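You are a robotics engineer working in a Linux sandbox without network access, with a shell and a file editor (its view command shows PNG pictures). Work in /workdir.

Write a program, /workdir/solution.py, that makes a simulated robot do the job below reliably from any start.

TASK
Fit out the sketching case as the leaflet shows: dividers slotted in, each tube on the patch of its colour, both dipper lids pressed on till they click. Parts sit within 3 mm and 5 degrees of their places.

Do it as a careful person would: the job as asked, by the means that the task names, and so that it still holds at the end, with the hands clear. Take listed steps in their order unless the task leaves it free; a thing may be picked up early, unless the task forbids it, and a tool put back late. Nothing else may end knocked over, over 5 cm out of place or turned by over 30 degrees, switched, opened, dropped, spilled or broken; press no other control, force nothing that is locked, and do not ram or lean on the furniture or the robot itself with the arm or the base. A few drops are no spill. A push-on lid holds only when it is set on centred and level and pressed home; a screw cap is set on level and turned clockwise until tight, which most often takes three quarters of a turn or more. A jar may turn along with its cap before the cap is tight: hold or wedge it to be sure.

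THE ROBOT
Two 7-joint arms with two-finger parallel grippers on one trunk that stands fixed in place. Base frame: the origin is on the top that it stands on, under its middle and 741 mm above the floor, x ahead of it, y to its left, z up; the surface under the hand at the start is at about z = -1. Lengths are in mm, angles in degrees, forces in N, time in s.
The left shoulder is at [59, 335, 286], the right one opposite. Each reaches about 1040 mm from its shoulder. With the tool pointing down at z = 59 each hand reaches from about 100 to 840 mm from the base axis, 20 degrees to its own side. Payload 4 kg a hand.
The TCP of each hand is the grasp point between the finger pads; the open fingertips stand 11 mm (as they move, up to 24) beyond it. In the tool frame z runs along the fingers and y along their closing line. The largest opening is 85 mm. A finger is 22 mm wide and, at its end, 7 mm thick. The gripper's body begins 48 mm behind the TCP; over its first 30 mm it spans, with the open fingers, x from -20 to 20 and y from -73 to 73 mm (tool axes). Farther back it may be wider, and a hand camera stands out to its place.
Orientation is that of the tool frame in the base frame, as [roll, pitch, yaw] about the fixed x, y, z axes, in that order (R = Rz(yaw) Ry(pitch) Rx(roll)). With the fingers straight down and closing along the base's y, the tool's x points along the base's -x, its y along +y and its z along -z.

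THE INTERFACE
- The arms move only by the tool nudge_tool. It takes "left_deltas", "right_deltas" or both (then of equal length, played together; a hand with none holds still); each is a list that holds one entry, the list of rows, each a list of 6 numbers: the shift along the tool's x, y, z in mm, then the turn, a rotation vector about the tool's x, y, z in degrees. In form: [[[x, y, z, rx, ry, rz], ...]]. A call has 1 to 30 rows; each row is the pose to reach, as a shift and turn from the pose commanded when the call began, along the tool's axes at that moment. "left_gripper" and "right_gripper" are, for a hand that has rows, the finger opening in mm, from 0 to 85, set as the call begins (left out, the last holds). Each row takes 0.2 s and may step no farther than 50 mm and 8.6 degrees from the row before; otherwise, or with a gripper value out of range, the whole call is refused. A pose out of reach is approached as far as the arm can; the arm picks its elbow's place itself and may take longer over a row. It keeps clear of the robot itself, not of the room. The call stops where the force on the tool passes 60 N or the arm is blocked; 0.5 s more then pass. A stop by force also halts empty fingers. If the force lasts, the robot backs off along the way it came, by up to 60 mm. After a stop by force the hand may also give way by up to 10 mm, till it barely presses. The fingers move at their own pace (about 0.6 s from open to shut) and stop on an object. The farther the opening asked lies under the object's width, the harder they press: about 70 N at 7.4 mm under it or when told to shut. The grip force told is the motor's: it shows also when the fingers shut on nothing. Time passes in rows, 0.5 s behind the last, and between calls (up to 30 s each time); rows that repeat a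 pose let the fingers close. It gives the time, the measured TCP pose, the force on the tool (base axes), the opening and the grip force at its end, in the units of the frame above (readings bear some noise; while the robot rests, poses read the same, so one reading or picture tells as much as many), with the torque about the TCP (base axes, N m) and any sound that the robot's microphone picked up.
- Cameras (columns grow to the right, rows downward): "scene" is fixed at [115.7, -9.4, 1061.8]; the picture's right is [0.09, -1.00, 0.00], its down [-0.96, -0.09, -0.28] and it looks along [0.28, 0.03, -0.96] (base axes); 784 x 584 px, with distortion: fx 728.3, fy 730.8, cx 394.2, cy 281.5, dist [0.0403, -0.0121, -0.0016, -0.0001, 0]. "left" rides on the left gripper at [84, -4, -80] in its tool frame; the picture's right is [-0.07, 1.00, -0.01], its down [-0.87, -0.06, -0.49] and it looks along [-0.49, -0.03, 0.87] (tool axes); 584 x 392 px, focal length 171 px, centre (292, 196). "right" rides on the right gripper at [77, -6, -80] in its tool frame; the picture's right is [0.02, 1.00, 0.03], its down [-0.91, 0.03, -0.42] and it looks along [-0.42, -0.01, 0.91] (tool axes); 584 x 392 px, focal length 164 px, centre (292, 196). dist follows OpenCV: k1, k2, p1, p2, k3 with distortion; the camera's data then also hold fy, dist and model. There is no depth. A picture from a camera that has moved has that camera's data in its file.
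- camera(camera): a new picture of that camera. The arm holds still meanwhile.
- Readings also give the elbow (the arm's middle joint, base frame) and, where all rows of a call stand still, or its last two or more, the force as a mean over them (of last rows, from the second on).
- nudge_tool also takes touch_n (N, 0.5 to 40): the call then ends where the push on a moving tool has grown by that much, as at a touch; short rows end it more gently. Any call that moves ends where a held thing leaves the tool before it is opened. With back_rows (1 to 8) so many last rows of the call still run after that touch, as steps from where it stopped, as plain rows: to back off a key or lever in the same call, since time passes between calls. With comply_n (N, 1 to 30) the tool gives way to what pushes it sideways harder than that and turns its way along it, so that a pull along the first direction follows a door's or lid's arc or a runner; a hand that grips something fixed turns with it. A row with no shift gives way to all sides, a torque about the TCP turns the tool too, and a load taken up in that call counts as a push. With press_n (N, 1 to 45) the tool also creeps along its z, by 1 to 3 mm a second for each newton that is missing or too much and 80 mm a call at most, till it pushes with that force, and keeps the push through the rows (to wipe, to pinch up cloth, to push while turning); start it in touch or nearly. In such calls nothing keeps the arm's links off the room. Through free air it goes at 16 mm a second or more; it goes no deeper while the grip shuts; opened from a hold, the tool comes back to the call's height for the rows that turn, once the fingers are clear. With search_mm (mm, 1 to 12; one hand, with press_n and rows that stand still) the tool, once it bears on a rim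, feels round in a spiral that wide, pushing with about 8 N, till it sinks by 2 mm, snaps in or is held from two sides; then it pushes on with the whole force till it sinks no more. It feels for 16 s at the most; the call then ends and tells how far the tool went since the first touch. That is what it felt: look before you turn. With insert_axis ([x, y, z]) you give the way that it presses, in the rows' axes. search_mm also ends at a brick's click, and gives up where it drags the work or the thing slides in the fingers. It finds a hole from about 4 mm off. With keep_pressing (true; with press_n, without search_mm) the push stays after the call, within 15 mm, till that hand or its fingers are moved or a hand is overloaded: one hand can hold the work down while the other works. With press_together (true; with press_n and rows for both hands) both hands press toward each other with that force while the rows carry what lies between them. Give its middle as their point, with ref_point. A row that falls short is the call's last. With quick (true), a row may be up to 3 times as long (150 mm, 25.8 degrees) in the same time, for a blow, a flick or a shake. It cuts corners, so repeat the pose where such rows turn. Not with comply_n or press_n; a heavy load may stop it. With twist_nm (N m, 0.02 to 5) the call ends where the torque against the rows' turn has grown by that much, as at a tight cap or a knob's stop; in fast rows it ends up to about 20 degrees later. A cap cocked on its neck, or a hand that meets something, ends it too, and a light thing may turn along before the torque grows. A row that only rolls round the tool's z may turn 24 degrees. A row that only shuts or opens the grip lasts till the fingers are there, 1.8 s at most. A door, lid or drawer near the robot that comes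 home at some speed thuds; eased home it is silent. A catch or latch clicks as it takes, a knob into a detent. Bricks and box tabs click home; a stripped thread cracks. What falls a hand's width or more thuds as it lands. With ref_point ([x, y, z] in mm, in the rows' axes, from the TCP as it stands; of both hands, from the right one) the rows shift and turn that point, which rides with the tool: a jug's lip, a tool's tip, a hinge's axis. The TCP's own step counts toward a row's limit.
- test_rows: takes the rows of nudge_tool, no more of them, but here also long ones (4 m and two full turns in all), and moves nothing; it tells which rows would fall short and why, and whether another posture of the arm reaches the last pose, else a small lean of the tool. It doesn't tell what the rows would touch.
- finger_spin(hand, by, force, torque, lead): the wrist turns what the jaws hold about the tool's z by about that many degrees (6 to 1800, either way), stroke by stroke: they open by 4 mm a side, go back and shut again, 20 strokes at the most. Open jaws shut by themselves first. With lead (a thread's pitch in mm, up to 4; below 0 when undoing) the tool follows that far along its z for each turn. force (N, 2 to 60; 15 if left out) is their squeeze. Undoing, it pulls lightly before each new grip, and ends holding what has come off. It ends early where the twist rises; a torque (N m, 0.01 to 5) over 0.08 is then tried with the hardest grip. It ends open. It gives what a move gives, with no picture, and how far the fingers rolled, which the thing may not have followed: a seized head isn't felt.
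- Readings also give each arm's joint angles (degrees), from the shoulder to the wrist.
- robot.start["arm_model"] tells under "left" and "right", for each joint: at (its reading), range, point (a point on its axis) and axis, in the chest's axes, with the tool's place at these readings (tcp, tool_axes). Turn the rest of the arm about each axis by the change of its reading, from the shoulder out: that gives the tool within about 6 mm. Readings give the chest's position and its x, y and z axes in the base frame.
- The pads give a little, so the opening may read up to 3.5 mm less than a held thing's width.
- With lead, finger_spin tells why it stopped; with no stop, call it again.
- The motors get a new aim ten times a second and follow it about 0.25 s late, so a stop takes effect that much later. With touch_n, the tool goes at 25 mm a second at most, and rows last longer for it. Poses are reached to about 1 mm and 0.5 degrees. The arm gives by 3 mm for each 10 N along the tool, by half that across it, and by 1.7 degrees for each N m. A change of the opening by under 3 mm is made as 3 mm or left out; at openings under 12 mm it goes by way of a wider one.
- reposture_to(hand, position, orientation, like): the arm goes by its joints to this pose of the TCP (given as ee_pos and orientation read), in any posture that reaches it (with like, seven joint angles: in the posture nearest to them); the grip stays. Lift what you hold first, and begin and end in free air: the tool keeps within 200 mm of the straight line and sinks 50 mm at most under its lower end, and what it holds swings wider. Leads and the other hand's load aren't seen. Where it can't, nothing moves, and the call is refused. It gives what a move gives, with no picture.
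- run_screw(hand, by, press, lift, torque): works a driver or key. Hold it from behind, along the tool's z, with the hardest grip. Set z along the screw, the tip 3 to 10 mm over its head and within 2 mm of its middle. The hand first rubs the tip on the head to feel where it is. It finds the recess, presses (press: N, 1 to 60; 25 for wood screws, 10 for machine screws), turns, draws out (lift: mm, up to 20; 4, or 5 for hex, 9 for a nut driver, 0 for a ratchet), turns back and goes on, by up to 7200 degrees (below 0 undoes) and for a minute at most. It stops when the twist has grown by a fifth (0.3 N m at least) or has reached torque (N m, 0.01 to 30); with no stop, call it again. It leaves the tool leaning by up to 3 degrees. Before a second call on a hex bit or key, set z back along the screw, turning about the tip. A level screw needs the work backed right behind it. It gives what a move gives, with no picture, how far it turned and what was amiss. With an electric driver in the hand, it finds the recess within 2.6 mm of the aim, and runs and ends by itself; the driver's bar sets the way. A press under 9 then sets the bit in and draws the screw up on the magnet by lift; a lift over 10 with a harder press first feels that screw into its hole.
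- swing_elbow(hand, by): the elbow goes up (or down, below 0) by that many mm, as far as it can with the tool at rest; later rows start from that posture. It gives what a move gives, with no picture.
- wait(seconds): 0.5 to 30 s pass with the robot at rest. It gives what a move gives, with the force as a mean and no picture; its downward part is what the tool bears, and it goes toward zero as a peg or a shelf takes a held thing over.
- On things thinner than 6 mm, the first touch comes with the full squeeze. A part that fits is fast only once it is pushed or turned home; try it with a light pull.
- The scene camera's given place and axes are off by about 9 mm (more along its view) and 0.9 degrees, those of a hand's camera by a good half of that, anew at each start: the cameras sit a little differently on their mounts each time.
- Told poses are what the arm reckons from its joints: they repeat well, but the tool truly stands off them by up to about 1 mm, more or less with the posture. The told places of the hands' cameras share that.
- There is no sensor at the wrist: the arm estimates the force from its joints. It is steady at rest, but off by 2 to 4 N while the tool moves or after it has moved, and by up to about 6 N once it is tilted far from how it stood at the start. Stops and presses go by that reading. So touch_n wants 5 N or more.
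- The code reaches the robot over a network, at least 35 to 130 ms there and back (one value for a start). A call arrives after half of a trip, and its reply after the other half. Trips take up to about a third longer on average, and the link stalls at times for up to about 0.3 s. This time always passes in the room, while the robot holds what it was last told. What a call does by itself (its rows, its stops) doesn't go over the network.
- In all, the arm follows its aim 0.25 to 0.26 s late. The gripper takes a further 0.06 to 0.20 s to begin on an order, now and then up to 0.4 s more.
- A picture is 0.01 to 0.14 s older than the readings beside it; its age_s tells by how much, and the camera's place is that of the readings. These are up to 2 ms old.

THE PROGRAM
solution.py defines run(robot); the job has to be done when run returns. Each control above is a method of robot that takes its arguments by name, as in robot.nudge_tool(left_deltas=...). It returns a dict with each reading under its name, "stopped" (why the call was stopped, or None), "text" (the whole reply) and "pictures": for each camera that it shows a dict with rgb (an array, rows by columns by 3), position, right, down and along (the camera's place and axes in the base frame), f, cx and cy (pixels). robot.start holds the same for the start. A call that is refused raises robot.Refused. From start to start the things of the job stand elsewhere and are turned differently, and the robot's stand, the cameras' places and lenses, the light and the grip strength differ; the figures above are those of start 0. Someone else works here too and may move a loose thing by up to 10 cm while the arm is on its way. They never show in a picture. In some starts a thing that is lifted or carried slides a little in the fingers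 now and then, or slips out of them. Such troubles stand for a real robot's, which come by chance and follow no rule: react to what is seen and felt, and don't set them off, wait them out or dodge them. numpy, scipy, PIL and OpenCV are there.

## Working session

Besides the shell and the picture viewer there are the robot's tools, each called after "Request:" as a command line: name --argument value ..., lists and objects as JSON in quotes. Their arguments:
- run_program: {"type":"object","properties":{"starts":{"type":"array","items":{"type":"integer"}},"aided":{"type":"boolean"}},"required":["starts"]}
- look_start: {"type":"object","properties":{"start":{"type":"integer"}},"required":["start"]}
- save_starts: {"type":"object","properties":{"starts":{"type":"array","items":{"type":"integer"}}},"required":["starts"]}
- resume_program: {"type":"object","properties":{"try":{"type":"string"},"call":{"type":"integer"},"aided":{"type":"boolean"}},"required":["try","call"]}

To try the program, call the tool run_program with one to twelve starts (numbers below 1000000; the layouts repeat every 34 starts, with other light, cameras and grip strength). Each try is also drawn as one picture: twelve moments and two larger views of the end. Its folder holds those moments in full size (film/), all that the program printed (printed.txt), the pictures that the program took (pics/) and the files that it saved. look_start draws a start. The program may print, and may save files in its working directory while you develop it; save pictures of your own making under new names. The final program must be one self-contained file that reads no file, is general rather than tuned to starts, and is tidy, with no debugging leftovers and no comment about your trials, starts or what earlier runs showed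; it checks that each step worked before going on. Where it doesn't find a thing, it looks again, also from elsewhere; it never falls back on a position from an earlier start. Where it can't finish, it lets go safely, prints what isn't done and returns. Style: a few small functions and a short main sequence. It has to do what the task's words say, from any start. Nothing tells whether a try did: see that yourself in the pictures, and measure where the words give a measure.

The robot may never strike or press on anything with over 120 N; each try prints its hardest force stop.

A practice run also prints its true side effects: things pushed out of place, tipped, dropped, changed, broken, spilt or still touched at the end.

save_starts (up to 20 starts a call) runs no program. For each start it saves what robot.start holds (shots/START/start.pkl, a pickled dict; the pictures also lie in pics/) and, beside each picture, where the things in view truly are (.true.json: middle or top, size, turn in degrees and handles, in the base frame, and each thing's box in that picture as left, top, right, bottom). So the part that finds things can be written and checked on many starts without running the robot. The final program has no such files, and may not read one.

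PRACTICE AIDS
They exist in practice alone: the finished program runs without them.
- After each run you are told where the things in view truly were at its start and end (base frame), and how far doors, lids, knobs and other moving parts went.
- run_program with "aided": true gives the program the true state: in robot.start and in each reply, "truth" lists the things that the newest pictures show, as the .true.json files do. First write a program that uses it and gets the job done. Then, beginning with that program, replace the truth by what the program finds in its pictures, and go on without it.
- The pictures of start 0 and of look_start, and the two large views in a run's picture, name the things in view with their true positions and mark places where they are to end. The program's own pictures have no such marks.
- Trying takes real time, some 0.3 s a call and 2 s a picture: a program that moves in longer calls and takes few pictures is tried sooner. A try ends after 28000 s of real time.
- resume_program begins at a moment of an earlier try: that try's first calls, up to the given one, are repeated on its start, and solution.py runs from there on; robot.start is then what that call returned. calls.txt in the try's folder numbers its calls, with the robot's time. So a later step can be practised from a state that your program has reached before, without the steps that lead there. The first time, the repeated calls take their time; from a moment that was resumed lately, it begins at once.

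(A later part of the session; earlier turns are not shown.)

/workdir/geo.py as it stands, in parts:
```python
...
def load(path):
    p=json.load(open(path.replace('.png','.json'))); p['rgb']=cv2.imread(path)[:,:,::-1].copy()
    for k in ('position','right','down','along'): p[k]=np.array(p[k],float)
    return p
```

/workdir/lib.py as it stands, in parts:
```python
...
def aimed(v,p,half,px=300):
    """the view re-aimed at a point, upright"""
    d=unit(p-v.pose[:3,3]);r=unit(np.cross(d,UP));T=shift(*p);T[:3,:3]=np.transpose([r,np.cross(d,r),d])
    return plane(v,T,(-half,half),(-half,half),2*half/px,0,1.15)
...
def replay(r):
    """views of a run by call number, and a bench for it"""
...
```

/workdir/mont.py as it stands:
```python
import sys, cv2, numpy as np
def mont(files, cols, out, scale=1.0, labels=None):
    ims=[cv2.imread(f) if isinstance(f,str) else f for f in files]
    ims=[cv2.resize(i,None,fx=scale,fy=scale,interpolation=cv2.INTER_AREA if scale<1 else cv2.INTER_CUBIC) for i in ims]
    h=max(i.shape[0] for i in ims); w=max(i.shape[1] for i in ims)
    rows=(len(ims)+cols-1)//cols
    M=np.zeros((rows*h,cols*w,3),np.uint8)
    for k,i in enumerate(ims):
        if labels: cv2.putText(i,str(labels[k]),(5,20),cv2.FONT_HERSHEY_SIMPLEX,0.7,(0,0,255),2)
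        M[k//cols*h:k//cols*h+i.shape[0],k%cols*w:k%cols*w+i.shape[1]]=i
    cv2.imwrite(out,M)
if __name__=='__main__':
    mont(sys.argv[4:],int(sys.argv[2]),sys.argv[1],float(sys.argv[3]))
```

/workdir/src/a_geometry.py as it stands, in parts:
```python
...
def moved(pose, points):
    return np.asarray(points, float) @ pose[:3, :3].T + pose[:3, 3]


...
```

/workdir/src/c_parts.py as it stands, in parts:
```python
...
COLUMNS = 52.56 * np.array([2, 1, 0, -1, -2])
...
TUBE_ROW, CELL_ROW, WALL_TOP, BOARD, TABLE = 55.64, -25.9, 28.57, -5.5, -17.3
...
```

```bash
cd /workdir && grep -v '^ *\. ' runs/014_start1/log.txt | cut -c1-170 | sed -n '/==== white tube/,$p' | grep -v '^case' | head -170
```

```text
==== white tube cpu 77.28
plan right 21.06 41.45
seen white tube [ 83.9 -333.6 4.9] yaw -157.0 tilt [-9.4 4.4] support 0.82 moved [-0.26 0.12 0.68 0.46 0.19 0.17] [0.64 0.82] [ 17. 13. 21. 146.] last 0.8
gripped white tube -0.15 18.5
hold [ 0.06 -0.12 -0.03 -0. 0.01 0.17] support 0.55 w -0.15 19.0
hold [-0.29 -0.07 -0.04 -0. 0.01 0.1 ] support 0.72 w -0.15 18.8
down white tube [ 2.81 0.05 16.7 -0.27 -0.31 -0.04] short -0.53
SEAT white tube [-6.2 -2.79 -0.15 0.03 0.5 -3.38] support 0.34
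==== green tube cpu 79.28
plan right 25.31 40.91
seen green tube [-212.9 -306.5 -0.5] yaw 52.0 tilt [ 9.5 -14.1] support 0.66 moved [-0.4 0.58 -0.48 0.33 0.31 0.08] [0.37 0.66] [ 17. 13. 21. 146.] last 0.64
gripped green tube -0.11 18.8
hold [-0.05 -0.16 0.04 0. -0.06 -0.11] support 0.0 w -0.11 18.8
TROUBLE green tube it is not in the fingers
found green tube [-225.6 -321.7 -6.4] yaw 59.4 tilt [ 2.5 -10. ] support 0.71
 not green tube [-241.2 -348.6 -15.7] yaw -118.2 tilt [ 20.9 -17.4] support 0.20
 not green tube [-257.8 -331.5 -13.5] yaw 153.1 tilt [ 0.5 -8.5] support 0.11
plan right 29.96 41.69
seen green tube [-225.5 -321.9 -6.7] yaw 59.6 tilt [ 2.3 -10.1] support 0.68 moved [-0.14 -0.1 -0.38 -0.18 0.12 0.13] [0.49 0.68] [ 17. 13. 21. 146.] last 0.66
TROUBLE green tube the fingers met something
plan right 29.99 41.69
seen green tube [-225.6 -321.9 -6.7] yaw 59.5 tilt [ 2.2 -10.2] support 0.68 moved [-0.11 0.02 0.04 -0.11 0.03 -0.06] [0.49 0.68] [ 17. 13. 21. 146.] last 0.65
TROUBLE green tube the fingers met something
==== blue tube cpu 95.25
plan right 26.61 40.5
seen blue tube [-214.4 -178.6 -5.1] yaw 100.0 tilt [ 7.2 -20.1] support 0.70 moved [ 0.26 0.28 -0.26 -0.48 0.73 -0. ] [0.43 0.7 ] [ 17. 13. 21. 146.] last 0.7
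gripped blue tube 0.8 23.7
hold [-0.25 -0.52 -0.19 0. 0.23 -0.35] support 0.0 w 0.8 24.1
TROUBLE blue tube it is not in the fingers
 not green tube [-226.3 -199.9 -4.9] yaw 117.0 tilt [ 12.5 -15.9] support 0.00
found blue tube [-226.2 -199.9 -5.1] yaw 116.9 tilt [ 13.1 -17.8] support 0.74
 not blue tube [-194.7 -213.2 -0.7] yaw 20.7 tilt [ 12.1 -14.4] support 0.23
 not blue tube [-213.2 -229.1 -12.3] yaw -69.6 tilt [ 24.1 -12.4] support 0.21
plan right 37.2 40.32
seen blue tube [-225.8 -199.6 -5.2] yaw 117.1 tilt [ 12.6 -16.4] support 0.67 moved [ 0.02 -0.48 -0.28 1.54 -0.14 0.19] [0.41 0.67] [ 17. 13. 21. 146.] last 0.62
gripped blue tube 0.08 19.1
hold [-0.23 -0.44 -0.18 0. 0.25 -0.3 ] support 0.0 w 0.08 19.4
TROUBLE blue tube it is not in the fingers
 not green tube [-228.7 -218.7 -6.4] yaw 105.5 tilt [5.1 9.2] support 0.00
found blue tube [-228.6 -218.7 -6.4] yaw 105.5 tilt [ 4.6 10.1] support 0.76
 not blue tube [-218.7 -250.3 -18.3] yaw -76.5 tilt [12.3 16.3] support 0.22
 not blue tube [-243.7 -249.7 -8.5] yaw -158.1 tilt [-3.5 8.6] support 0.14
plan right 15.68 40.91
seen blue tube [-228.1 -218.6 -6.5] yaw 106.0 tilt [5.2 8.5] support 0.67 moved [ 0.01 -0.57 -0.05 -1.76 -0.1 0.59] [0.48 0.67] [ 17. 13. 21. 146.] last 0.69
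gripped blue tube 1.09 24.7
hold [ 0.42 0.02 -0.15 0. 0.17 0.02] support 0.04 w 1.09 25.8
TROUBLE blue tube it is not in the fingers
==== red tube cpu 116.14
plan right 15.13 40.91
seen red tube [ -91.8 -309.5 4.9] yaw -90.5 tilt [-7.9 -4.3] support 0.79 moved [-0.32 0.16 0.32 -1.67 0.2 0.53] [0.67 0.79] [ 17. 13. 21. 146.] last 0.83
gripped red tube 0.59 22.4
hold [-0.42 0.32 0.05 0.02 0.02 -0.21] support 0.74 w 0.59 22.7
hold [ 0.16 -0.19 0.22 0. 0.27 -0.16] support 0.8 w 0.59 23.1
down red tube [ 1.79 -1.08 13.31 -0.22 0.27 0.23] short 0.71
SEAT red tube [ 2.07 -0.77 0.03 -0.39 2.29 -2.12] support 0.56
==== yellow tube cpu 118.53
plan right 20.96 40.91
seen yellow tube [ -29.1 -300.8 5.3] yaw -107.3 tilt [-9.1 -4.2] support 0.84 moved [-0.17 0.14 0.57 1. 0.03 0.32] [0.69 0.84] [ 17. 13. 21. 146.] last 0.82
gripped yellow tube 0.59 22.4
hold [ 0.26 -0.07 -0.38 0. 0.01 0.02] support 0.7 w 0.59 22.5
hold [-0.54 -0.12 0.2 -0.01 0.18 0.07] support 0.71 w 0.59 22.3
down yellow tube [ 3.12 -0.59 18.15 0.08 0.03 0.2 ] short 0.11
SEAT yellow tube [0.92 0.62 0.64 0.01 2.04 1.11] support 0.52
==== dipper cpu 121.58
plan right 4.1 55.14
seen dipper [ -34.4 -169. 11.9] yaw -0.1 tilt [ 0.5 -0. ] support 0.75 moved [ 0.25 -0.4 0.04 -0.29 -0.31 -0. ] [0.62 0.75] [ 17. 13. 21. 146.] last 0.77
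gripped dipper -3.54 0.1
hold [ 0.72 -0.06 -0.14 0.01 0.16 0. ] support 0.13 w -3.54 0.1
TROUBLE dipper it is not in the fingers
 not green tube [-237.2 -242. -6.1] yaw 123.4 tilt [10.6 -2.1] support 0.00
found dipper [ 14.4 -235.8 9.9] yaw -0.0 tilt [-0. 0.] support 0.55
 not dipper [-214.6 -53.4 -7.2] yaw 1.9 tilt [14.8 36.3] support 0.38
 not dipper [ 120.2 -235.2 -13. ] yaw 0.5 tilt [-18.5 -1.5] support 0.23
plan right 4.11 55.14
seen dipper [ 14.2 -236.2 11.8] yaw 0.0 tilt [ 0.1 -0.4] support 0.71 moved [-0.18 -0.4 1.88 0.12 -0.42 0. ] [0.61 0.71] [ 17. 13. 21. 146.] last 0.72
gripped dipper -0.74 17.7
hold [ 0.08 -0.56 -0.19 0.01 0.6 0. ] support 0.77 w -0.74 17.6
hold [-0.76 -0.02 0.14 -0.01 -0.22 0. ] support 0.67 w -0.74 18.0
down dipper [-0.93 0.15 2.08 -0.05 0.18 -0.12] short -0.53
SEAT dipper [-0.43 -0.67 0.55 0.4 -0.04 -0. ] support 0.77
==== dipper cpu 128.51
plan right 4.13 55.14
seen dipper [ 105.2 -253.1 11.9] yaw -0.1 tilt [ 0.3 -0.2] support 0.69 moved [ 0.56 -0.49 1. 0.29 -0.42 -0.08] [0.59 0.69] [ 17. 13. 21. 146.] last 0.69
gripped dipper -0.24 18.0
hold [-0.14 -0.39 -0.11 0.05 0.49 -0. ] support 0.75 w -0.24 18.2
hold [-0.35 0.01 0.14 0. -0.37 -0. ] support 0.61 w -0.24 18.0
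down dipper [-0.39 -0.18 2.88 -0.02 -0.3 -0.04] short 0.25
SEAT dipper [-0.16 -0.22 0.5 -0.44 0.57 -0. ] support 0.75
==== lid cpu 131.51
plan right 0.76 56.96
seen lid [ -85.1 -228.8 1.9] yaw 0.2 tilt [0.8 0. ] support 0.72 moved [ 0.67 -0.35 0.8 0.65 0.16 0.21] [0.64 0.72] [ 17. 13. 21. 146.] last 0.78
gripped lid 0.24 15.9
hold [ 0.04 -0.6 0.01 0.06 -0.17 0. ] support 0.48 w 0.24 16.5
hold [-0.92 0.43 0.08 -0.1 -0.04 -0. ] support 0.58 w 0.24 16.2
down lid [-0.01 0.41 4.83 -0.03 0.05 0.19] short 4.83
press 12 [ 2.36 1.32 -3.54 -0.2 0.4 0. ] 
press 20 [ 3.32 1.69 -3.44 -0.3 0.6 0. ] 
press 30 [ 4.65 2.51 -2.74 -0.5 0.7 0. ] 
press 42 [ 5.17 3.35 -2.84 -0.6 0.8 -0.2 ] 
TROUBLE lid the arm fell short
 not green tube [-237. -241.8 -5.9] yaw 123.3 tilt [ 9.9 -0.8] support 0.00
 not lid [ 60.2 -180.3 -9.3] yaw 0.0 tilt [-1. -1.] support 0.42
 not lid [-138.6 -195.2 -5.9] yaw -0.6 tilt [-18.5 3.5] support 0.30
 not lid [-247.6 -219.8 -6.6] yaw -0.7 tilt [-5.9 9.8] support 0.17
 not green tube [-237. -241.8 -5.9] yaw 123.3 tilt [ 9.9 -0.8] support 0.00
 not lid [-216.8 -53.5 -9.2] yaw -0.0 tilt [ 2.3 -0.3] support 0.74
 not lid [ 18.2 -117.2 5. ] yaw 171.5 tilt [-87.3 1.2] support 0.56
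 not green tube [-237.2 -241.8 -6.1] yaw 123.2 tilt [ 9.2 -0.1] support 0.00
 not lid [-322.6 337.1 -18.5] yaw -0.0 tilt [ -2.2 -17.9] support 0.23
 not lid [-137.8 351. 1.9] yaw -2.3 tilt [-26.6 5.9] support 0.17
 not lid [-138.4 280.8 1.7] yaw 0.9 tilt [ 5.2 -0.8] support 0.10
 not green tube [-239.3 -348. -8.6] yaw -114.9 tilt [-8.7 3.5] support 0.07
found lid [138.9 -8.5 65.7] yaw 179.7 tilt [ 0.5 102.5] support 0.52
 not lid [137.6 -19.5 51.9] yaw 179.3 tilt [ 2.8 95.8] support 0.35
 not lid [132.5 -48. 42.4] yaw -179.9 tilt [ 0.6 103.8] support 0.29
TROUBLE lid neither hand can take it
TROUBLE lid neither hand can take it
==== lid cpu 162.58
 not green tube [-236.6 -241.8 -6.2] yaw 123.3 tilt [ 9.2 -0.2] support 0.00
 not lid [-138. -194.6 -7.1] yaw -0.1 tilt [-2.3 4.8] support 0.45
 not green tube [-237. -348. -8.7] yaw -110.7 tilt [-8.7 3.5] support 0.09
 not lid [-201.2 -67.3 14. ] yaw 0.1 tilt [0.5 2.3] support 0.23
 not green tube [-237.2 -241.8 -6.2] yaw 123.2 tilt [ 9.3 -0.3] support 0.00
 not lid [-138.8 351.3 3.1] yaw 2.4 tilt [25.9 6.2] support 0.13
 not green tube [-239.5 -352.2 -18. ] yaw -112.2 tilt [ -0.3 -26.1] support 0.10
 not green tube [-237.4 -241.8 -6.2] yaw 123.0 tilt [ 9.8 -2.1] support 0.00
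 not lid [-323.6 337.2 -18.7] yaw -0.2 tilt [ -4.3 -16.3] support 0.21
 not green tube [-240. -350.1 -8.6] yaw -114.2 tilt [-7.7 5.5] support 0.05
 not lid [-258. 291.2 36.7] yaw 177.2 tilt [ 6.8 97.6] support 0.13
TROUBLE lid neither hand can take it
 not green tube [-237. -241.9 -6.6] yaw 123.1 tilt [ 9.1 -0.4] support 0.00
 not lid [-138.2 -194.2 -9.1] yaw -0.0 tilt [-2.1 1.6] support 0.45
 not green tube [-237.8 -349.2 -13.2] yaw -107.2 tilt [-22.2 -6.1] support 0.08
 not lid [-123.1 -36.6 15.5] yaw -96.0 tilt [-1.2 92.5] support 0.31
 not green tube [-237.2 -241.8 -6.2] yaw 123.3 tilt [8.7 0.2] support 0.00
 not lid [-322.9 337.2 -18.3] yaw -0.2 tilt [ -5. -16.5] support 0.22
 not green tube [-238.7 -349. -8.8] yaw -112.7 tilt [-8.7 3.5] support 0.08
 not green tube [-237.5 -241.8 -6.6] yaw 123.1 tilt [ 9.5 -2.1] support 0.00
 not lid [-323.2 337.5 -18.6] yaw -0.2 tilt [ -4.9 -16.6] support 0.22
 not green tube [-239.9 -350. -8.5] yaw -114.4 tilt [-7.7 5.5] support 0.05
 not lid [-256.7 291.8 35.7] yaw 174.9 tilt [15.7 92.2] support 0.12
TROUBLE lid neither hand can take it
 not green tube [-237.1 -241.8 -6.5] yaw 123.4 tilt [ 9.2 -0.4] support 0.00
 not lid [-138.3 -193.9 -8.5] yaw -0.0 tilt [-1.8 2.4] support 0.43
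 not green tube [-240.1 -347.5 -8.6] yaw -122.7 tilt [-7.7 5.5] support 0.07
 not lid [-203.3 -65.9 11.5] yaw 0.0 tilt [1. 3.7] support 0.24
 not green tube [-237.3 -241.9 -6.3] yaw 123.3 tilt [ 9.2 -0.3] support 0.00
 not lid [-320. 334.9 -18. ] yaw -0.1 tilt [ -9.4 -21.5] support 0.23
 not green tube [-238.6 -349.3 -8.7] yaw -112.2 tilt [-8.7 3.5] support 0.08
 not green tube [-237.3 -241.8 -6.2] yaw 123.2 tilt [10. -2.] support 0.00
 not lid [-317.5 334.2 -13.4] yaw 0.0 tilt [ -0.3 -20.9] support 0.23
 not green tube [-239.9 -350. -8.6] yaw -114.2 tilt [-7.7 5.5] support 0.05
 not lid [-254.8 290.6 37.6] yaw -100.4 tilt [ 8.7 91.4] support 0.13
TROUBLE lid neither hand can take it
==== soap cpu 333.99
plan right 6.29 56.87
seen soap [ 47.1 -196.4 8.3] yaw -0.2 tilt [0.2 0.3] support 0.76 moved [ 0.35 -0.55 0.05 1.05 -0.54 0. ] [0.68 0.76] [ 17. 13. 21. 146.] last 0.7
gripped soap -0.17 20.2
hold [ 0.06 -0.08 -0.01 -0. -0. 0. ] support 0.48 w -0.17 19.7
hold [ 0.29 -0.06 -0.02 -0. -0.02 0. ] support 0.35 w -0.17 20.4
down soap [ 0.11 -0.18 4.9 0.29 -0.01 0.28] short -0.46
SEAT soap [-0.06 -0.22 0.04 -0.56 -0.36 0. ] support 0.65
==== tape cpu 337.64
plan right 8.12 56.62
seen tape [-167.4 -388.7 2. ] yaw -6.4 tilt [18.5 -1.1] support 0.85 moved [ 0.25 0.24 -0.46 0.82 -0.43 -6.32] [0.73 0.85] [ 17. 13. 21. 146.] last 0.84
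gripped tape -0.62 12.9
hold [-0.23 -0.18 0.06 -0.06 0.1 0. ] support 0.71 w -0.62 12.8
hold [ 0.18 -0.11 -0.08 -0.07 0.35 -0. ] support 0.79 w -0.62 12.7
down tape [0.08 0.29 6.27 0.19 0.02 0.13] short 0.64
SEAT tape [-0.09 0.11 0.33 0.31 0.74 0. ] support 0.76
```

```bash
cd /workdir && ls runs/014_start1 runs/014_start1/film
```

```text
runs/014_start1:
calls.txt
film
film.png
log.txt
pics
printed.txt
solution.py
state.pkl

runs/014_start1/film:
00_0s.png
01_49s.png
02_97s.png
03_177s.png
04_262s.png
05_363s.png
06_566s.png
07_778s.png
08_1055s.png
09_1263s.png
10_1475s.png
11_1652s.png
```

```bash
cd /workdir && cut -c1-230 runs/014_start1/log.txt | sed -n '/==== green tube/,/TROUBLE/p' | head -30; cut -c1-230 runs/014_start1/log.txt | sed -n '/==== dipper cpu 121/,/TROUBLE/p' | tail -12;  cut -c1-230 runs/014_start1/log.txt | sed -n '/gripped lid/,/TROUBLE/p' | head -30
```

```text
==== green tube cpu 79.28
plan right 25.31 40.91
 . 227 r t 397.4 [ 93.08 -37.32 94.87] az 179.24 [0.1 0.1] F [-2.1 -0.8 0.2] M [ 0.04 -0.3 0.03] w 41.2 0.1 J [ 36 53 -1 61 1 66 149]  
 . 228 r t 402.8 [-188.67 -379.37 90.57] az 49.44 [ 0.15 -0.13] F [-2.5 1.4 2.5] M [-0.18 -0.34 -0.05] w 41.2 0.0 J [ -1 17 -1 137 0 26 57]  
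 . 229 picture
 . 230 r t 405.5 [-230.12 -226.71 90.07] az 49.54 [ 0.15 -0.13] F [-2.3 2.4 -0.3] M [-0.39 -0.41 -0.03] w 41.2 0.1 J [ 33 16 -3 139 2 25 20]  
 . 231 picture
 . 232 r t 407.1 [-196.63 -276.44 79.97] az 49.54 [-9.62 1.48] F [-3.6 2.8 1.1] M [-0.54 -0.31 0.03] w 41.2 0.1 J [ 34 22 2 134 15 31 12]  
 . 233 picture
seen green tube [-212.9 -306.5 -0.5] yaw 52.0 tilt [ 9.5 -14.1] support 0.66 moved [-0.4 0.58 -0.48 0.33 0.31 0.08] [0.37 0.66] [ 17. 13. 21. 146.] last 0.64
 . 234 r t 411.2 [-197.74 -281.14 49.67] az 50.04 [-10.28 1.54] F [-1.3 2.1 0.6] M [-0.26 -0.23 0.2 ] w 41.2 0.1 J [ 35 27 4 136 18 24 10]  
 . 235 r t 413.0 [-199.11 -285.6 24.57] az 49.54 [-9.84 1.53] F [-2.7 3.3 1.6] M [-0.54 -0.39 0.21] w 41.2 0.1 J [ 35 32 6 137 19 17 9]  
 . 236 r t 414.0 [-198.9 -285.53 24.77] az 49.64 [-9.72 1.81] F [-1.7 2.5 1.4] M [-0.42 -0.22 0.09] w 24.8 18.8 J [ 34 32 5 137 19 18 9]  
gripped green tube -0.11 18.8
 . 237 r t 415.4 [-198.65 -285.16 36.77] az 49.64 [-9.72 1.81] F [-1.2 1.5 1.4] M [-0.19 -0.21 -0.11] w 24.8 18.6 J [ 34 29 4 137 18 20 10]  
 . 238 r t 416.7 [-199.13 -284.99 96.87] az 49.64 [-9.72 1.81] F [-2. 1.8 -0.5] M [-0.18 -0.26 -0.03] w 24.8 18.8 J [ 31 18 0 133 14 34 14]  
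 . 239 picture
hold [-0.05 -0.16 0.04 0. -0.06 -0.11] support 0.0 w -0.11 18.8
TROUBLE green tube it is not in the fingers
 . 371 r t 632.0 [ -33.93 -169.53 93.07] az 60.04 [0.51 0.28] F [-1. 2.1 0.3] M [-0.18 -0.26 0.05] w 55.7 0.1 J [ 30 34 0 103 -1 44 39]  
 . 372 picture
seen dipper [ -34.4 -169. 11.9] yaw -0.1 tilt [ 0.5 -0. ] support 0.75 moved [ 0.25 -0.4 0.04 -0.29 -0.31 -0. ] [0.62 0.75] [ 17. 13. 21. 146.] last 0.77
 . 373 r t 634.3 [ -34.71 -169.33 62.47] az 60.04 [0.68 0.18] F [-3.4 1.3 2.3] M [-0.34 -0.55 0.12] w 55.7 0.0 J [ 30 37 0 104 -1 39 39]  
 . 374 r t 636.0 [ -34.9 -169.21 37.97] az 60.04 [ 0.43 -0.25] F [-3.3 1.2 2.2] M [-0.14 -0.47 0.17] w 55.7 0.1 J [ 30 39 0 106 -1 35 38]  
 . 375 r t 637.2 [ -34.7 -169.23 38.17] az 59.74 [ 0.52 -0.3 ] F [-3.4 1.9 1.7] M [-0.21 -0.52 0.16] w 35.6 0.1 J [ 30 39 0 106 -1 35 38]  
gripped dipper -3.54 0.1
 . 376 r t 638.6 [ -34.09 -169.21 50.37] az 59.74 [ 0.52 -0.3 ] F [-3. 2.3 3.1] M [-0.25 -0.44 -0.1 ] w 35.6 0.1 J [ 30 38 0 105 -1 36 38]  
 . 377 r t 640.0 [ -34.53 -169.46 99.17] az 59.74 [ 0.52 -0.3 ] F [-1.1 1.2 2. ] M [-0.17 -0.08 -0.08] w 35.6 0.1 J [ 30 33 0 103 -1 44 38]  
 . 378 picture
hold [ 0.72 -0.06 -0.14 0.01 0.16 0. ] support 0.13 w -3.54 0.1
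TROUBLE dipper it is not in the fingers
gripped lid 0.24 15.9
 . 443 r t 720.2 [ -85.49 -229.3 32.97] az 15.34 [ 0.37 -0.21] F [-3.9 2.3 -1. ] M [-0.3 -0.58 -0.13] w 41.2 15.7 J [ 25 35 0 119 -1 26 -1]  
 . 444 r t 721.5 [ -85.37 -229.11 83.07] az 15.34 [ 0.37 -0.21] F [-1.2 1.5 -0.7] M [-0.23 -0.17 -0.13] w 41.2 16.5 J [ 25 28 0 117 -1 34 -1]  
 . 445 picture
hold [ 0.04 -0.6 0.01 0.06 -0.17 0. ] support 0.48 w 0.24 16.5
 . 446 r t 724.8 [-25.68 102.7 76.97] az 74.44 [-0.41 0.01] F [-0.2 1.9 1.3] M [-0.24 -0.07 0.04] w 41.2 16.2 J [54 54 -1 64 1 63 27]  
 . 447 picture
hold [-0.92 0.43 0.08 -0.1 -0.04 -0. ] support 0.58 w 0.24 16.2
case [0.12 0. 0.26 0. 0. 0.03] support 0.6
 . 448 r t 726.9 [-25.35 103.77 52.47] az 74.84 [-0.29 0.08] F [-3.6 1.7 2.5] M [-0.24 -0.5 0.1 ] w 41.2 15.9 J [54 55 -1 65 1 60 28] stopped in row 2 (right hand): the force on the tool changed by as much as was asked; the comman
down lid [-0.01 0.41 4.83 -0.03 0.05 0.19] short 4.83
 . 449 r t 728.0 [-25.46 103.68 52.27] az 74.84 [-0.29 0.08] F [-3.5 1.7 1.2] M [-0.27 -0.51 0.09] w 45.3 0.0 J [54 55 -1 65 1 60 28]  
 . 450 r t 729.1 [-25.53 103.89 84.67] az 74.84 [-0.29 0.08] F [-2.1 1.5 0.6] M [-0.24 -0.23 0.09] w 45.3 0.1 J [53 53 -1 63 1 64 27]  
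 . 451 r t 730.8 [-25.61 104.11 84.87] az 74.84 [-0.29 0.08] F [-2.1 1.5 0.6] M [-0.24 -0.24 0.09] w 0.0 55.6 J [53 53 -1 63 1 64 27]  
 . 452 r t 731.8 [-24.74 102.18 72.97] az 74.84 [-0.29 0.08] F [-1.8 0.6 0.4] M [-0.16 -0.16 -0.03] w 0.0 55.6 J [53 54 -1 64 1 62 28]  
 . 453 r t 733.3 [-23.7 104.06 62.17] az 74.84 [ 0.19 -0.05] F [-2. 1.7 0.2] M [-0.37 -0.33 0.1 ] w 0.0 56.2 J [53 55 -2 64 1 61 28] stopped in row 2 (right hand): the force on the tool changed by as much as was asked; the command
 . 454 r t 735.1 [-23.1 104.79 61.57] az 74.84 [ 0.33 -0.3 ] F [-2.9 -0.1 11.8] M [-0.46 -0.32 0.13] w 0.0 67.7 J [53 55 -2 65 1 60 27]  
press 12 [ 2.36 1.32 -3.54 -0.2 0.4 0. ] 
 . 455 r t 736.9 [-22.49 105.62 61.47] az 74.84 [ 0.5 -0.45] F [-4.3 -1.4 20.2] M [-0.53 -0.26 0.12] w 0.0 67.7 J [53 55 -2 65 2 60 27]  
press 20 [ 3.32 1.69 -3.44 -0.3 0.6 0. ] 
 . 456 r t 738.6 [-21.34 106.69 60.77] az 74.84 [ 0.54 -0.67] F [-5.1 -3.6 29.7] M [-0.61 -0.25 0.11] w 0.0 67.8 J [53 55 -2 64 2 60 27]  
press 30 [ 4.65 2.51 -2.74 -0.5 0.7 0. ] 
 . 457 r t 740.4 [-20.4 106.97 60.87] az 75.04 [ 0.62 -0.79] F [-7.7 -7.2 41.5] M [-0.72 -0.18 0.17] w 0.0 68.2 J [53 55 -2 65 2 60 28]  
press 42 [ 5.17 3.35 -2.84 -0.6 0.8 -0.2 ] 
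 . 458 r t 741.4 [-26.35 102.99 61.17] az 74.44 [-0.07 0.12] F [0.7 4. 7.6] M [-0.28 -0.08 0.04] w 0.0 68.0 J [53 54 -2 65 1 61 27]  
TROUBLE lid the arm fell short
```

```bash
cd /workdir && grep -B1 '^hold.*support 0\.[01]' runs/014_start{1,6,8}/log.txt | cut -c1-150; cat > show.py <<'E'
from lib import *
b=replay(sys.argv[1]);ns=[int(a) for a in sys.argv[2:]]
ims=[(b.V[n].rgb*b.V[n].lens.balance).clip(0,255).astype(np.uint8)[60:330,130:460,::-1].copy() for n in ns]
mont(ims,min(3,len(ns)),'v/s.png',1.6,ns)
E
python3 show.py 014_start1 233 239 378
```

```text
runs/014_start1/log.txt- . 239 picture
runs/014_start1/log.txt:hold [-0.05 -0.16 0.04 0. -0.06 -0.11] support 0.0 w -0.11 18.8
--
runs/014_start1/log.txt- . 278 picture
runs/014_start1/log.txt:hold [-0.25 -0.52 -0.19 0. 0.23 -0.35] support 0.0 w 0.8 24.1
--
runs/014_start1/log.txt- . 299 picture
runs/014_start1/log.txt:hold [-0.23 -0.44 -0.18 0. 0.25 -0.3 ] support 0.0 w 0.08 19.4
--
runs/014_start1/log.txt- . 320 picture
runs/014_start1/log.txt:hold [ 0.42 0.02 -0.15 0. 0.17 0.02] support 0.04 w 1.09 25.8
--
runs/014_start1/log.txt- . 378 picture
runs/014_start1/log.txt:hold [ 0.72 -0.06 -0.14 0.01 0.16 0. ] support 0.13 w -3.54 0.1
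--
runs/014_start6/log.txt- . 236 picture
runs/014_start6/log.txt:hold [ 0.25 -0.32 0. -0. -0.09 -0.24] support 0.0 w 0.63 18.7
--
runs/014_start6/log.txt- . 260 picture
runs/014_start6/log.txt:hold [ 0.42 -0.11 0.1 -0.01 -0.27 -0.08] support 0.0 w 0.63 18.8
--
runs/014_start6/log.txt- . 283 picture
runs/014_start6/log.txt:hold [-0.1 -0.17 0.08 -0.01 -0.19 -0.13] support 0.0 w 0.63 18.7
--
runs/014_start6/log.txt- . 295 picture
runs/014_start6/log.txt:hold [-0.94 0.7 -0.53 -0. 0.75 0.5 ] support 0.0 w -0.06 18.6
--
runs/014_start8/log.txt- . 240 picture
runs/014_start8/log.txt:hold [ 0.2 0.54 0.13 -0. -0.22 0.36] support 0.0 w -0.05 16.9
--
runs/014_start8/log.txt- . 263 picture
runs/014_start8/log.txt:hold [ 0.33 0.37 0.2 -0. -0.34 0.25] support 0.0 w 0.75 17.9
--
runs/014_start8/log.txt- . 309 picture
runs/014_start8/log.txt:hold [ 0.27 0.38 -0.05 -0. 0.02 0.25] support 0.0 w -0.05 17.4
--
runs/014_start8/log.txt- . 332 picture
runs/014_start8/log.txt:hold [ 0.07 0.25 0.09 0. -0.24 0.15] support 0.0 w 0.75 17.7
--
runs/014_start8/log.txt- . 355 picture
runs/014_start8/log.txt:hold [ 0.08 0.12 0.15 -0. -0.23 0.06] support 0.0 w 0.35 16.4
--
runs/014_start8/log.txt- . 369 picture
runs/014_start8/log.txt:hold [ 0.43 0.13 0.21 0. -0.34 0.11] support 0.0 w -0.45 17.2
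--
runs/014_start8/log.txt- . 392 picture
runs/014_start8/log.txt:hold [ 0.21 0.54 0.14 0. -0.19 0.38] support 0.0 w -0.45 17.0
--
runs/014_start8/log.txt- . 409 picture
runs/014_start8/log.txt:hold [ 0.78 0.19 0.14 -0. -0.15 0.14] support 0.0 w -0.05 17.7
--
runs/014_start8/log.txt- . 423 picture
runs/014_start8/log.txt:hold [-0.83 0.29 0.36 -0. -0.53 0.2 ] support 0.0 w -0.05 17.0
--
runs/014_start8/log.txt- . 447 picture
runs/014_start8/log.txt:hold [ 0.58 0.12 0.11 0. -0.11 0.09] support 0.0 w -0.05 17.1
--
runs/014_start8/log.txt- . 473 picture
runs/014_start8/log.txt:hold [ 0.29 0.09 0.13 0. -0.17 0.06] support 0.0 w 0.75 16.8
```

View /workdir/v/s.png

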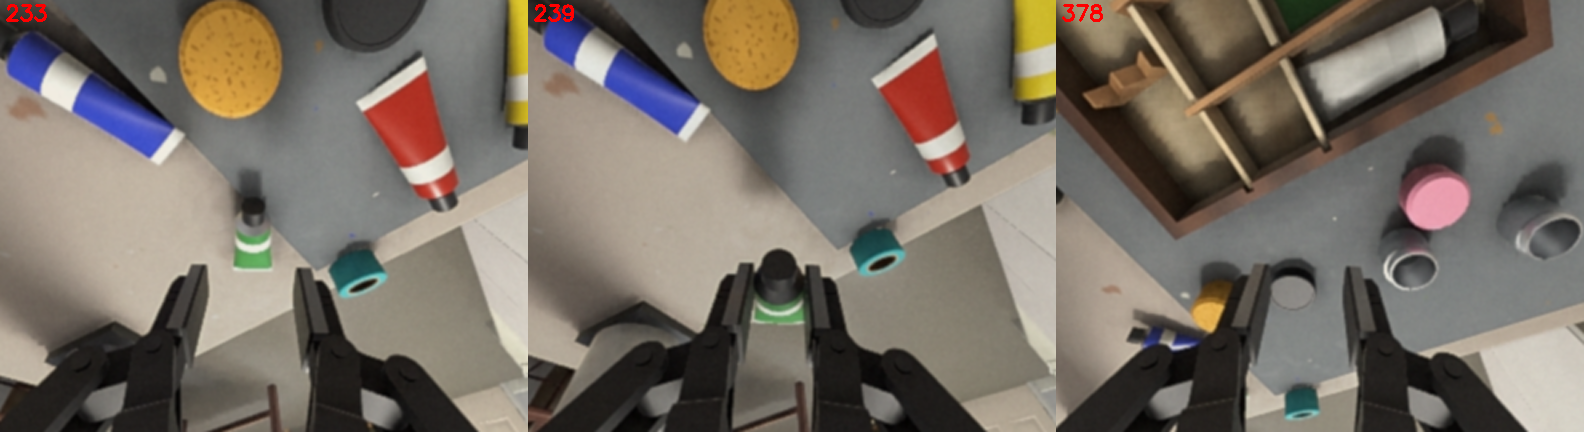

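```bash
cd /workdir && for s in 6 8; do grep -E '^(down|SEAT|TROUBLE|sway|press)' runs/014_start$s/log.txt | cut -c1-120; cut -c1-200 runs/014_start$s/log.txt | sed -n '/gripped lid/,/TROUBLE/p' | head -14|tail -9; done; sed -n '/==== sponge/,$p' runs/014_start1/log.txt | grep -v '^ *\. ' | cut -c1-130; grep -E '^(down|SEAT|sway)' runs/014_start1/log.txt | head -14
```

```text
down long divider [ 0.42 -0.15 0.02 -0.1 -0.02 0.01] short 0.03
SEAT long divider [ 0.25 -0.61 0.23 0.15 0.02 0.04] support 0.61
down long divider [ 0.18 0.06 0.77 0.12 0.24 -0.23] short 0.77
SEAT long divider [-0.01 -0.07 -0.1 0.4 0.06 -0.04] support 0.71
down short divider [ 0.14 0.21 0.41 -0.07 0.15 -0.15] short 0.39
SEAT short divider [ 0.12 0.05 0.58 -0.23 -0.05 0.01] support 0.64
down short divider [ 0.49 -0.05 0.39 -0.24 0.04 0.13] short 0.38
SEAT short divider [ 0.65 0.08 0.94 -0.42 0.02 0.11] support 0.63
down short divider [-0.43 -0.63 1.12 -0.05 -0.04 -0.17] short 1.12
SEAT short divider [-0.25 -0.49 0.98 0.23 -0.03 -0.07] support 0.64
down short divider [ 0.49 0.55 0.36 -0.08 0.2 -0.08] short 0.35
SEAT short divider [-0.27 0.69 0.45 0.06 0.06 -0.25] support 0.57
down white tube [ 2.93 -0.41 17.88 -0.23 0.08 0.03] short 0.0
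SEAT white tube [-0.04 1.81 0.39 0.81 1.64 1.1 ] support 0.33
TROUBLE green tube it is not in the fingers
TROUBLE green tube it is not in the fingers
TROUBLE green tube it is not in the fingers
TROUBLE blue tube it is not in the fingers
down blue tube [ 3.2 -0.26 18.77 -0.01 0.14 0.23] short -0.03
SEAT blue tube [ 3.94 3.11 -0.05 2.67 2.21 2.4 ] support 0.57
down red tube [ 1.98 -0.41 13.13 0.04 0.16 0.12] short 0.01
SEAT red tube [ 2.27 -1.26 -0.1 0.95 0.85 -2.63] support 0.45
down yellow tube [ 2.34 0.43 17.81 -0.08 0.03 -0.07] short -0.2
SEAT yellow tube [ 2.41 1.3 0.12 -1.71 1.37 0.63] support 0.44
TROUBLE dipper it is no longer there
down dipper [-0.27 -0.25 4.58 -0.01 0.04 0.03] short 0.65
SEAT dipper [-0.35 -0.22 0.33 0.42 -0.42 -0. ] support 0.75
down dipper [-0.33 -0.15 4.58 -0.11 0.04 -0.32] short 0.58
SEAT dipper [ 0.87 -0.26 0.47 0.36 -0.21 -0. ] support 0.71
down lid [ 0.14 0.17 6.1 -0.11 0.32 -0.13] short 6.1
press 12 [ 2.07 0.3 -5.52 -0.4 0.4 0. ] 
press 20 [ 2.82 0.87 -5.32 -0.2 0.4 0. ] 
press 30 [ 3.17 0.95 -4.32 -0.2 0.4 0. ] 
press 42 [ 3.41 1.29 -4.12 -0.2 0.4 -0.1 ] 
TROUBLE lid the arm fell short
down lid [ 0.18 -0.5 18.54 -0.21 -0.1 -0.02] short 18.54
TROUBLE lid it does not go down into its seat
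down lid [ 0.61 -0.26 18.64 0.45 0.09 -0.02] short 18.64
TROUBLE lid it does not go down into its seat
 . 440 r t 691.9 [-25.68 108.96 74.28] az 74.96 [-0.34 -0.12] F [-0.8 0.4 0. ] M [ 0.08 -0.22 -0.06] w 43.2 18.4 J [47 47 -1 77 1 56 20]  
 . 441 picture
hold [-0.2 -0.22 -0.09 0.05 0.1 0. ] support 0.47 w -0.51 18.4
case [ 0.71 -0.46 -0.08 0. -0. 0.03] support 0.64
 . 442 r t 693.8 [-25.46 108.78 52.08] az 74.96 [-0.82 0.01] F [ 0.8 -0.5 2.2] M [ 0.12 0.03 -0.17] w 43.2 19.0 J [47 49 -1 78 2 54 20] stopped in row 2 (right hand): the force on the tool changed by 
down lid [ 0.14 0.17 6.1 -0.11 0.32 -0.13] short 6.1
 . 443 r t 694.8 [-25.55 108.67 51.68] az 74.96 [-0.82 0.01] F [ 0.9 -0.3 0.8] M [ 0.09 0.05 -0.18] w 47.6 0.1 J [47 49 -1 78 2 54 20]  
 . 444 r t 695.9 [-25.55 108.67 84.98] az 74.96 [-0.82 0.01] F [ 0.9 0.3 -1.5] M [-0.11 0.12 -0.02] w 47.2 0.1 J [47 47 -1 76 2 58 20]  
 . 445 r t 697.1 [-25.46 108.78 84.98] az 74.96 [-0.82 0.01] F [ 0.8 0.4 -1.4] M [-0.11 0.09 -0.02] w 0.0 25.3 J [47 47 -1 76 2 58 20]  
down long divider [-0.22 0.03 0.4 -0.14 -0.13 0.08] short 0.4
SEAT long divider [-0.14 0. -0.65 -0.02 0.49 -0.05] support 0.64
down long divider [ 0.42 0.62 0.51 0.19 0.2 -0.04] short 0.51
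SEAT long divider [-0.1 -0.4 0.02 0.3 0.07 0.01] support 0.73
down short divider [-0.15 0.02 0.65 -0.02 -0.03 0.01] short 0.65
SEAT short divider [ 0.22 -0.28 0.49 -0.08 -0.02 0. ] support 0.71
down short divider [ 0.57 0.42 0.72 -0.05 -0.03 0.25] short 0.73
SEAT short divider [ 0.42 0.14 0.53 0.08 -0.01 0.31] support 0.71
down short divider [ 0.61 0.17 0.25 -0.09 -0.01 0.04] short 0.25
SEAT short divider [ 0.86 -0.25 0.38 0.11 0.01 -0.04] support 0.67
down short divider [ 0.53 -0.68 0.14 -0.25 -0.14 -0.23] short 0.15
SEAT short divider [ 0.25 -0.49 0.21 -0.09 0.08 -0.11] support 0.69
down white tube [ 2.63 -0.65 17.76 -0.02 0.16 -0.32] short -0.32
SEAT white tube [-5.02 1.37 0.01 -0.25 0.79 2.7 ] support 0.36
TROUBLE green tube it is not in the fingers
TROUBLE green tube it is not in the fingers
down green tube [ 2.55 0.05 13.52 0.04 0.31 -0.11] short -0.34
SEAT green tube [ 1.37 -1.98 0. 1.75 2.76 -0.91] support 0.54
TROUBLE blue tube it is not in the fingers
TROUBLE blue tube it is not in the fingers
TROUBLE blue tube it is not in the fingers
TROUBLE red tube it is not in the fingers
TROUBLE red tube it is not in the fingers
TROUBLE red tube it is not in the fingers
TROUBLE yellow tube it is not in the fingers
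TROUBLE yellow tube it is not in the fingers
TROUBLE yellow tube it is not in the fingers
down dipper [-0.2 0.01 3.23 -0.2 -0.03 0.07] short -0.06
SEAT dipper [-0.55 0.23 0.52 -0.31 -0.2 0. ] support 0.89
down dipper [ 0.29 -0.35 4.91 0.04 -0.05 0.25] short 0.95
SEAT dipper [-0.73 0.64 0.24 -0.76 -0.62 0. ] support 0.79
down lid [-0.23 0.43 8.74 -0.02 0.29 0.07] short 8.74
TROUBLE lid it does not go down into its seat
down lid [ 0.27 -0.14 8.56 -0.06 0.07 0.06] short 8.56
TROUBLE lid it does not go down into its seat
down lid [0.1 0.18 8.27 0.09 0.06 0.18] short 8.27
TROUBLE lid it does not go down into its seat
 . 532 picture
hold [-0.5 0.35 0.03 -0.02 0.3 0. ] support 0.77 w -0.31 18.9
 . 533 l t 834.1 [-25.8 103.28 76.43] az 104.88 [0.31 0.39] F [-1.3 1.5 -1. ] M [-0.3 -0.07 0.14] w 41.2 18.8 J [41 56 -1 58 1 66 27]  
 . 534 picture
hold [-0.4 0.16 0.04 0.01 0.02 -0. ] support 0.49 w -0.31 18.8
case [-0.12 0.36 0.49 0.01 -0. -0.03] support 0.59
 . 535 l t 836.1 [-26.68 103.57 55.63] az 104.88 [-0. 0.] F [-0.6 0. 1.1] M [-0.12 -0.08 0.05] w 41.2 18.8 J [41 57 -1 58 1 65 27] stopped in row 1 (left hand): the force on the tool changed by as muc
down lid [-0.23 0.43 8.74 -0.02 0.29 0.07] short 8.74
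TROUBLE lid it does not go down into its seat
==== sponge cpu 341.43
plan right 4.99 57.01
seen sponge [-147.7 -209.8 9.8] yaw 0.1 tilt [0.7 0.2] support 0.77 moved [ 0.68 -0.15 0.78 0.19 -0.84 0. ] [0.6 0.77] [ 17. 13. 2
gripped sponge -4.71 1.2
hold [-0.75 -0.07 0.07 -0.01 0.03 0. ] support 0.61 w -4.71 0.4
hold [ 0.24 0.05 -0.05 0.01 0.04 -0. ] support 0.53 w -4.71 0.7
case [ 0.29 0.53 0.19 0. 0.01 -0.04] support 0.49
down sponge [ 0.38 -0.51 4.39 -0.13 0.08 -0.01] short 0.32
case [-0.18 -0.58 -0. 0.01 0.02 0.01] support 0.51
SEAT sponge [ 0.72 -2.46 7.03 -1.28 -0.2 0. ] support 0.43
==== brush cpu 345.38
plan left 9.94 24.75
seen brush [-117.8 292.6 -0.8] yaw 89.3 tilt [ -0.7 -56.3] support 0.57 moved [ 3.61 2.74 -8.69 -56.49 -0.6 -0.88] [0.57 0.6 ] [ 1
gripped brush 0.45 23.0
hold [-0.1 0.09 0.03 -0. 0.04 -0.09] support 0.56 w -0.05 23.1
hold [-0.18 0.07 0.02 -0. 0.03 -0.15] support 0.49 w -0.05 23.1
case [ 0.39 0.28 -1.87 -0.02 0.01 0.34] support 0.64
down brush [-0.3 -0.29 0.48 -0.13 -0.26 0.03] short 0.4
case [-0.05 -0.36 -0.42 0.01 0. 0.07] support 0.53
SEAT brush [-3.04 -0.73 -0.18 -0. 1.41 -0.26] support 0.66
==== brush cpu 346.86
plan left 17.08 24.75
seen brush [-166.4 293.1 -1.1] yaw 89.4 tilt [ -0.4 -33.9] support 0.61 moved [ 4.25 2.94 -8.75 -33.99 -0.97 -0.82] [0.61 0.65] [ 
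gripped brush -0.05 59.5
hold [-0.13 0.06 0.03 -0. 0.04 -0.1 ] support 0.55 w -0.05 58.7
hold [-0.4 0.11 -0. -0. -0. -0.1 ] support 0.4 w -0.05 58.3
case [ 0.2 0.73 0.35 -0.01 0. -0.01] support 0.57
down brush [-0.02 -0.19 11.05 -0.02 0.02 -0.13] short -0.01
case [-0.53 -0.89 -0.26 0.01 -0.01 -0.02] support 0.48
SEAT brush [-2.16 0.12 -0.17 0. 0.74 0.1 ] support 0.64
down long divider [-0.39 -0.44 -0.01 0.04 -0.43 -0.2 ] short 0.0
SEAT long divider [-0.22 0.74 -0.02 0.31 0.03 0.02] support 0.65
down long divider [ 0.18 0.31 -0.07 0.04 0.19 -0.32] short -0.07
SEAT long divider [ 0.23 0.92 -0.05 0.38 0.06 -0.1 ] support 0.66
down short divider [-0.21 -0.56 -0.26 -0.29 0.15 -0.05] short -0.27
SEAT short divider [ 0.95 -0.85 0.43 0.05 -0.01 0.17] support 0.7
down short divider [ 0.45 -0.25 -0.08 0.1 -0.02 -0.09] short -0.08
SEAT short divider [ 0.92 -0.24 0.24 0.25 -0.02 0.11] support 0.74
down short divider [-0.18 0.1 0.12 -0.33 0.27 -0.11] short 0.09
SEAT short divider [ 0.92 -0.7 0.37 0.29 0.04 0.05] support 0.76
down short divider [ 0.24 -0.06 0.49 -0.02 0.23 -0.28] short 0.47
SEAT short divider [ 0.12 -0.35 0.23 0.28 0.14 0.14] support 0.73
down white tube [ 2.81 0.05 16.7 -0.27 -0.31 -0.04] short -0.53
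SEAT white tube [-6.2 -2.79 -0.15 0.03 0.5 -3.38] support 0.34
```

```bash
cd /workdir && sed -n '446,459p' runs/014_start1/calls.txt | cut -c1-400; cat runs/014_start1/printed.txt | head; python3 - <<'E'
import json
d=json.load(open('/workdir/shots/1/pics/000_scene.true.json'))
d=d if isinstance(d,list) else d['things']
for t in d:
    if any(w in t['name'] for w in ('lid','dipper','sponge','red','brush')): print(t)
E
cat > t17.py <<'E'
from lib import *
ims=[];L=[]
for r,ns in (('014_start1',(439,445,447,461,463,465)),('014_start8',(526,532,534))):
    b=replay(r)
    for n in ns:
        n=min(b.N,key=lambda k:abs(k-n));v=b.V[n]
        p=moved(v.tool,[0,0,20]) if n not in(439,526) else moved(v.tool,[0,0,75])
        if 460<n<470: p=moved(b.case.pose,[CELL_ROW*b.scale,COLUMNS[0]*b.scale,25])
        ims.append(aimed(v,p,50,420));L.append(n)
mont(ims,3,'v/s.png',1,L)
E
python3 t17.py
```

```text
446 724.8 s reposture_to
447 724.9 s camera
448 726.9 s nudge_tool
449 728.0 s nudge_tool
450 729.1 s nudge_tool
451 730.8 s nudge_tool
452 731.8 s nudge_tool
453 733.3 s nudge_tool
454 735.1 s nudge_tool
455 736.9 s nudge_tool
456 738.6 s nudge_tool
457 740.4 s nudge_tool
458 741.4 s nudge_tool
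459 743.2 s nudge_tool
not done green tube
not done blue tube
not done lid
not done lid
{'name': 'red gouache tube', 'centre': [408.0, -250.0, 13.0], 'size': [35.0, 90.0, 25.0], 'yaw': -172.0, 'tilt': 7, 'foot_top_z': [-2.0, 28.0], 'box': [359, 419, 414, 462]}
{'name': 'water dipper', 'centre': [448.0, -102.0, 17.0], 'size': [39.0, 39.0, 31.0], 'yaw': 93.0, 'tilt': 0, 'foot_top_z': [1.0, 32.0], 'box': [387, 346, 426, 387]}
{'name': 'travel brush', 'centre': [310.0, 342.0, 15.0], 'size': [159.0, 9.0, 9.0], 'yaw': 97.0, 'tilt': 1, 'foot_top_z': [9.0, 21.0], 'box': [258, 254, 275, 281]}
{'name': 'water dipper', 'centre': [597.0, -168.0, 17.0], 'size': [39.0, 39.0, 31.0], 'yaw': -2.0, 'tilt': 0, 'foot_top_z': [1.0, 32.0], 'box': [546, 362, 588, 405]}
{'name': 'travel brush', 'centre': [261.0, 337.0, 15.0], 'size': [159.0, 9.0, 9.0], 'yaw': 97.0, 'tilt': 1, 'foot_top_z': [9.0, 21.0], 'box': [227, 256, 241, 283]}
{'name': 'round sponge', 'centre': [340.0, -157.0, 14.0], 'corners': [[353.0, -139.0, 25.0], [319.0, -159.0, 25.0], [328.0, -175.0, 25.0], [362.0, -154.0, 25.0]], 'top_z': 27.0, 'box': [281, 374, 326, 414]}
```

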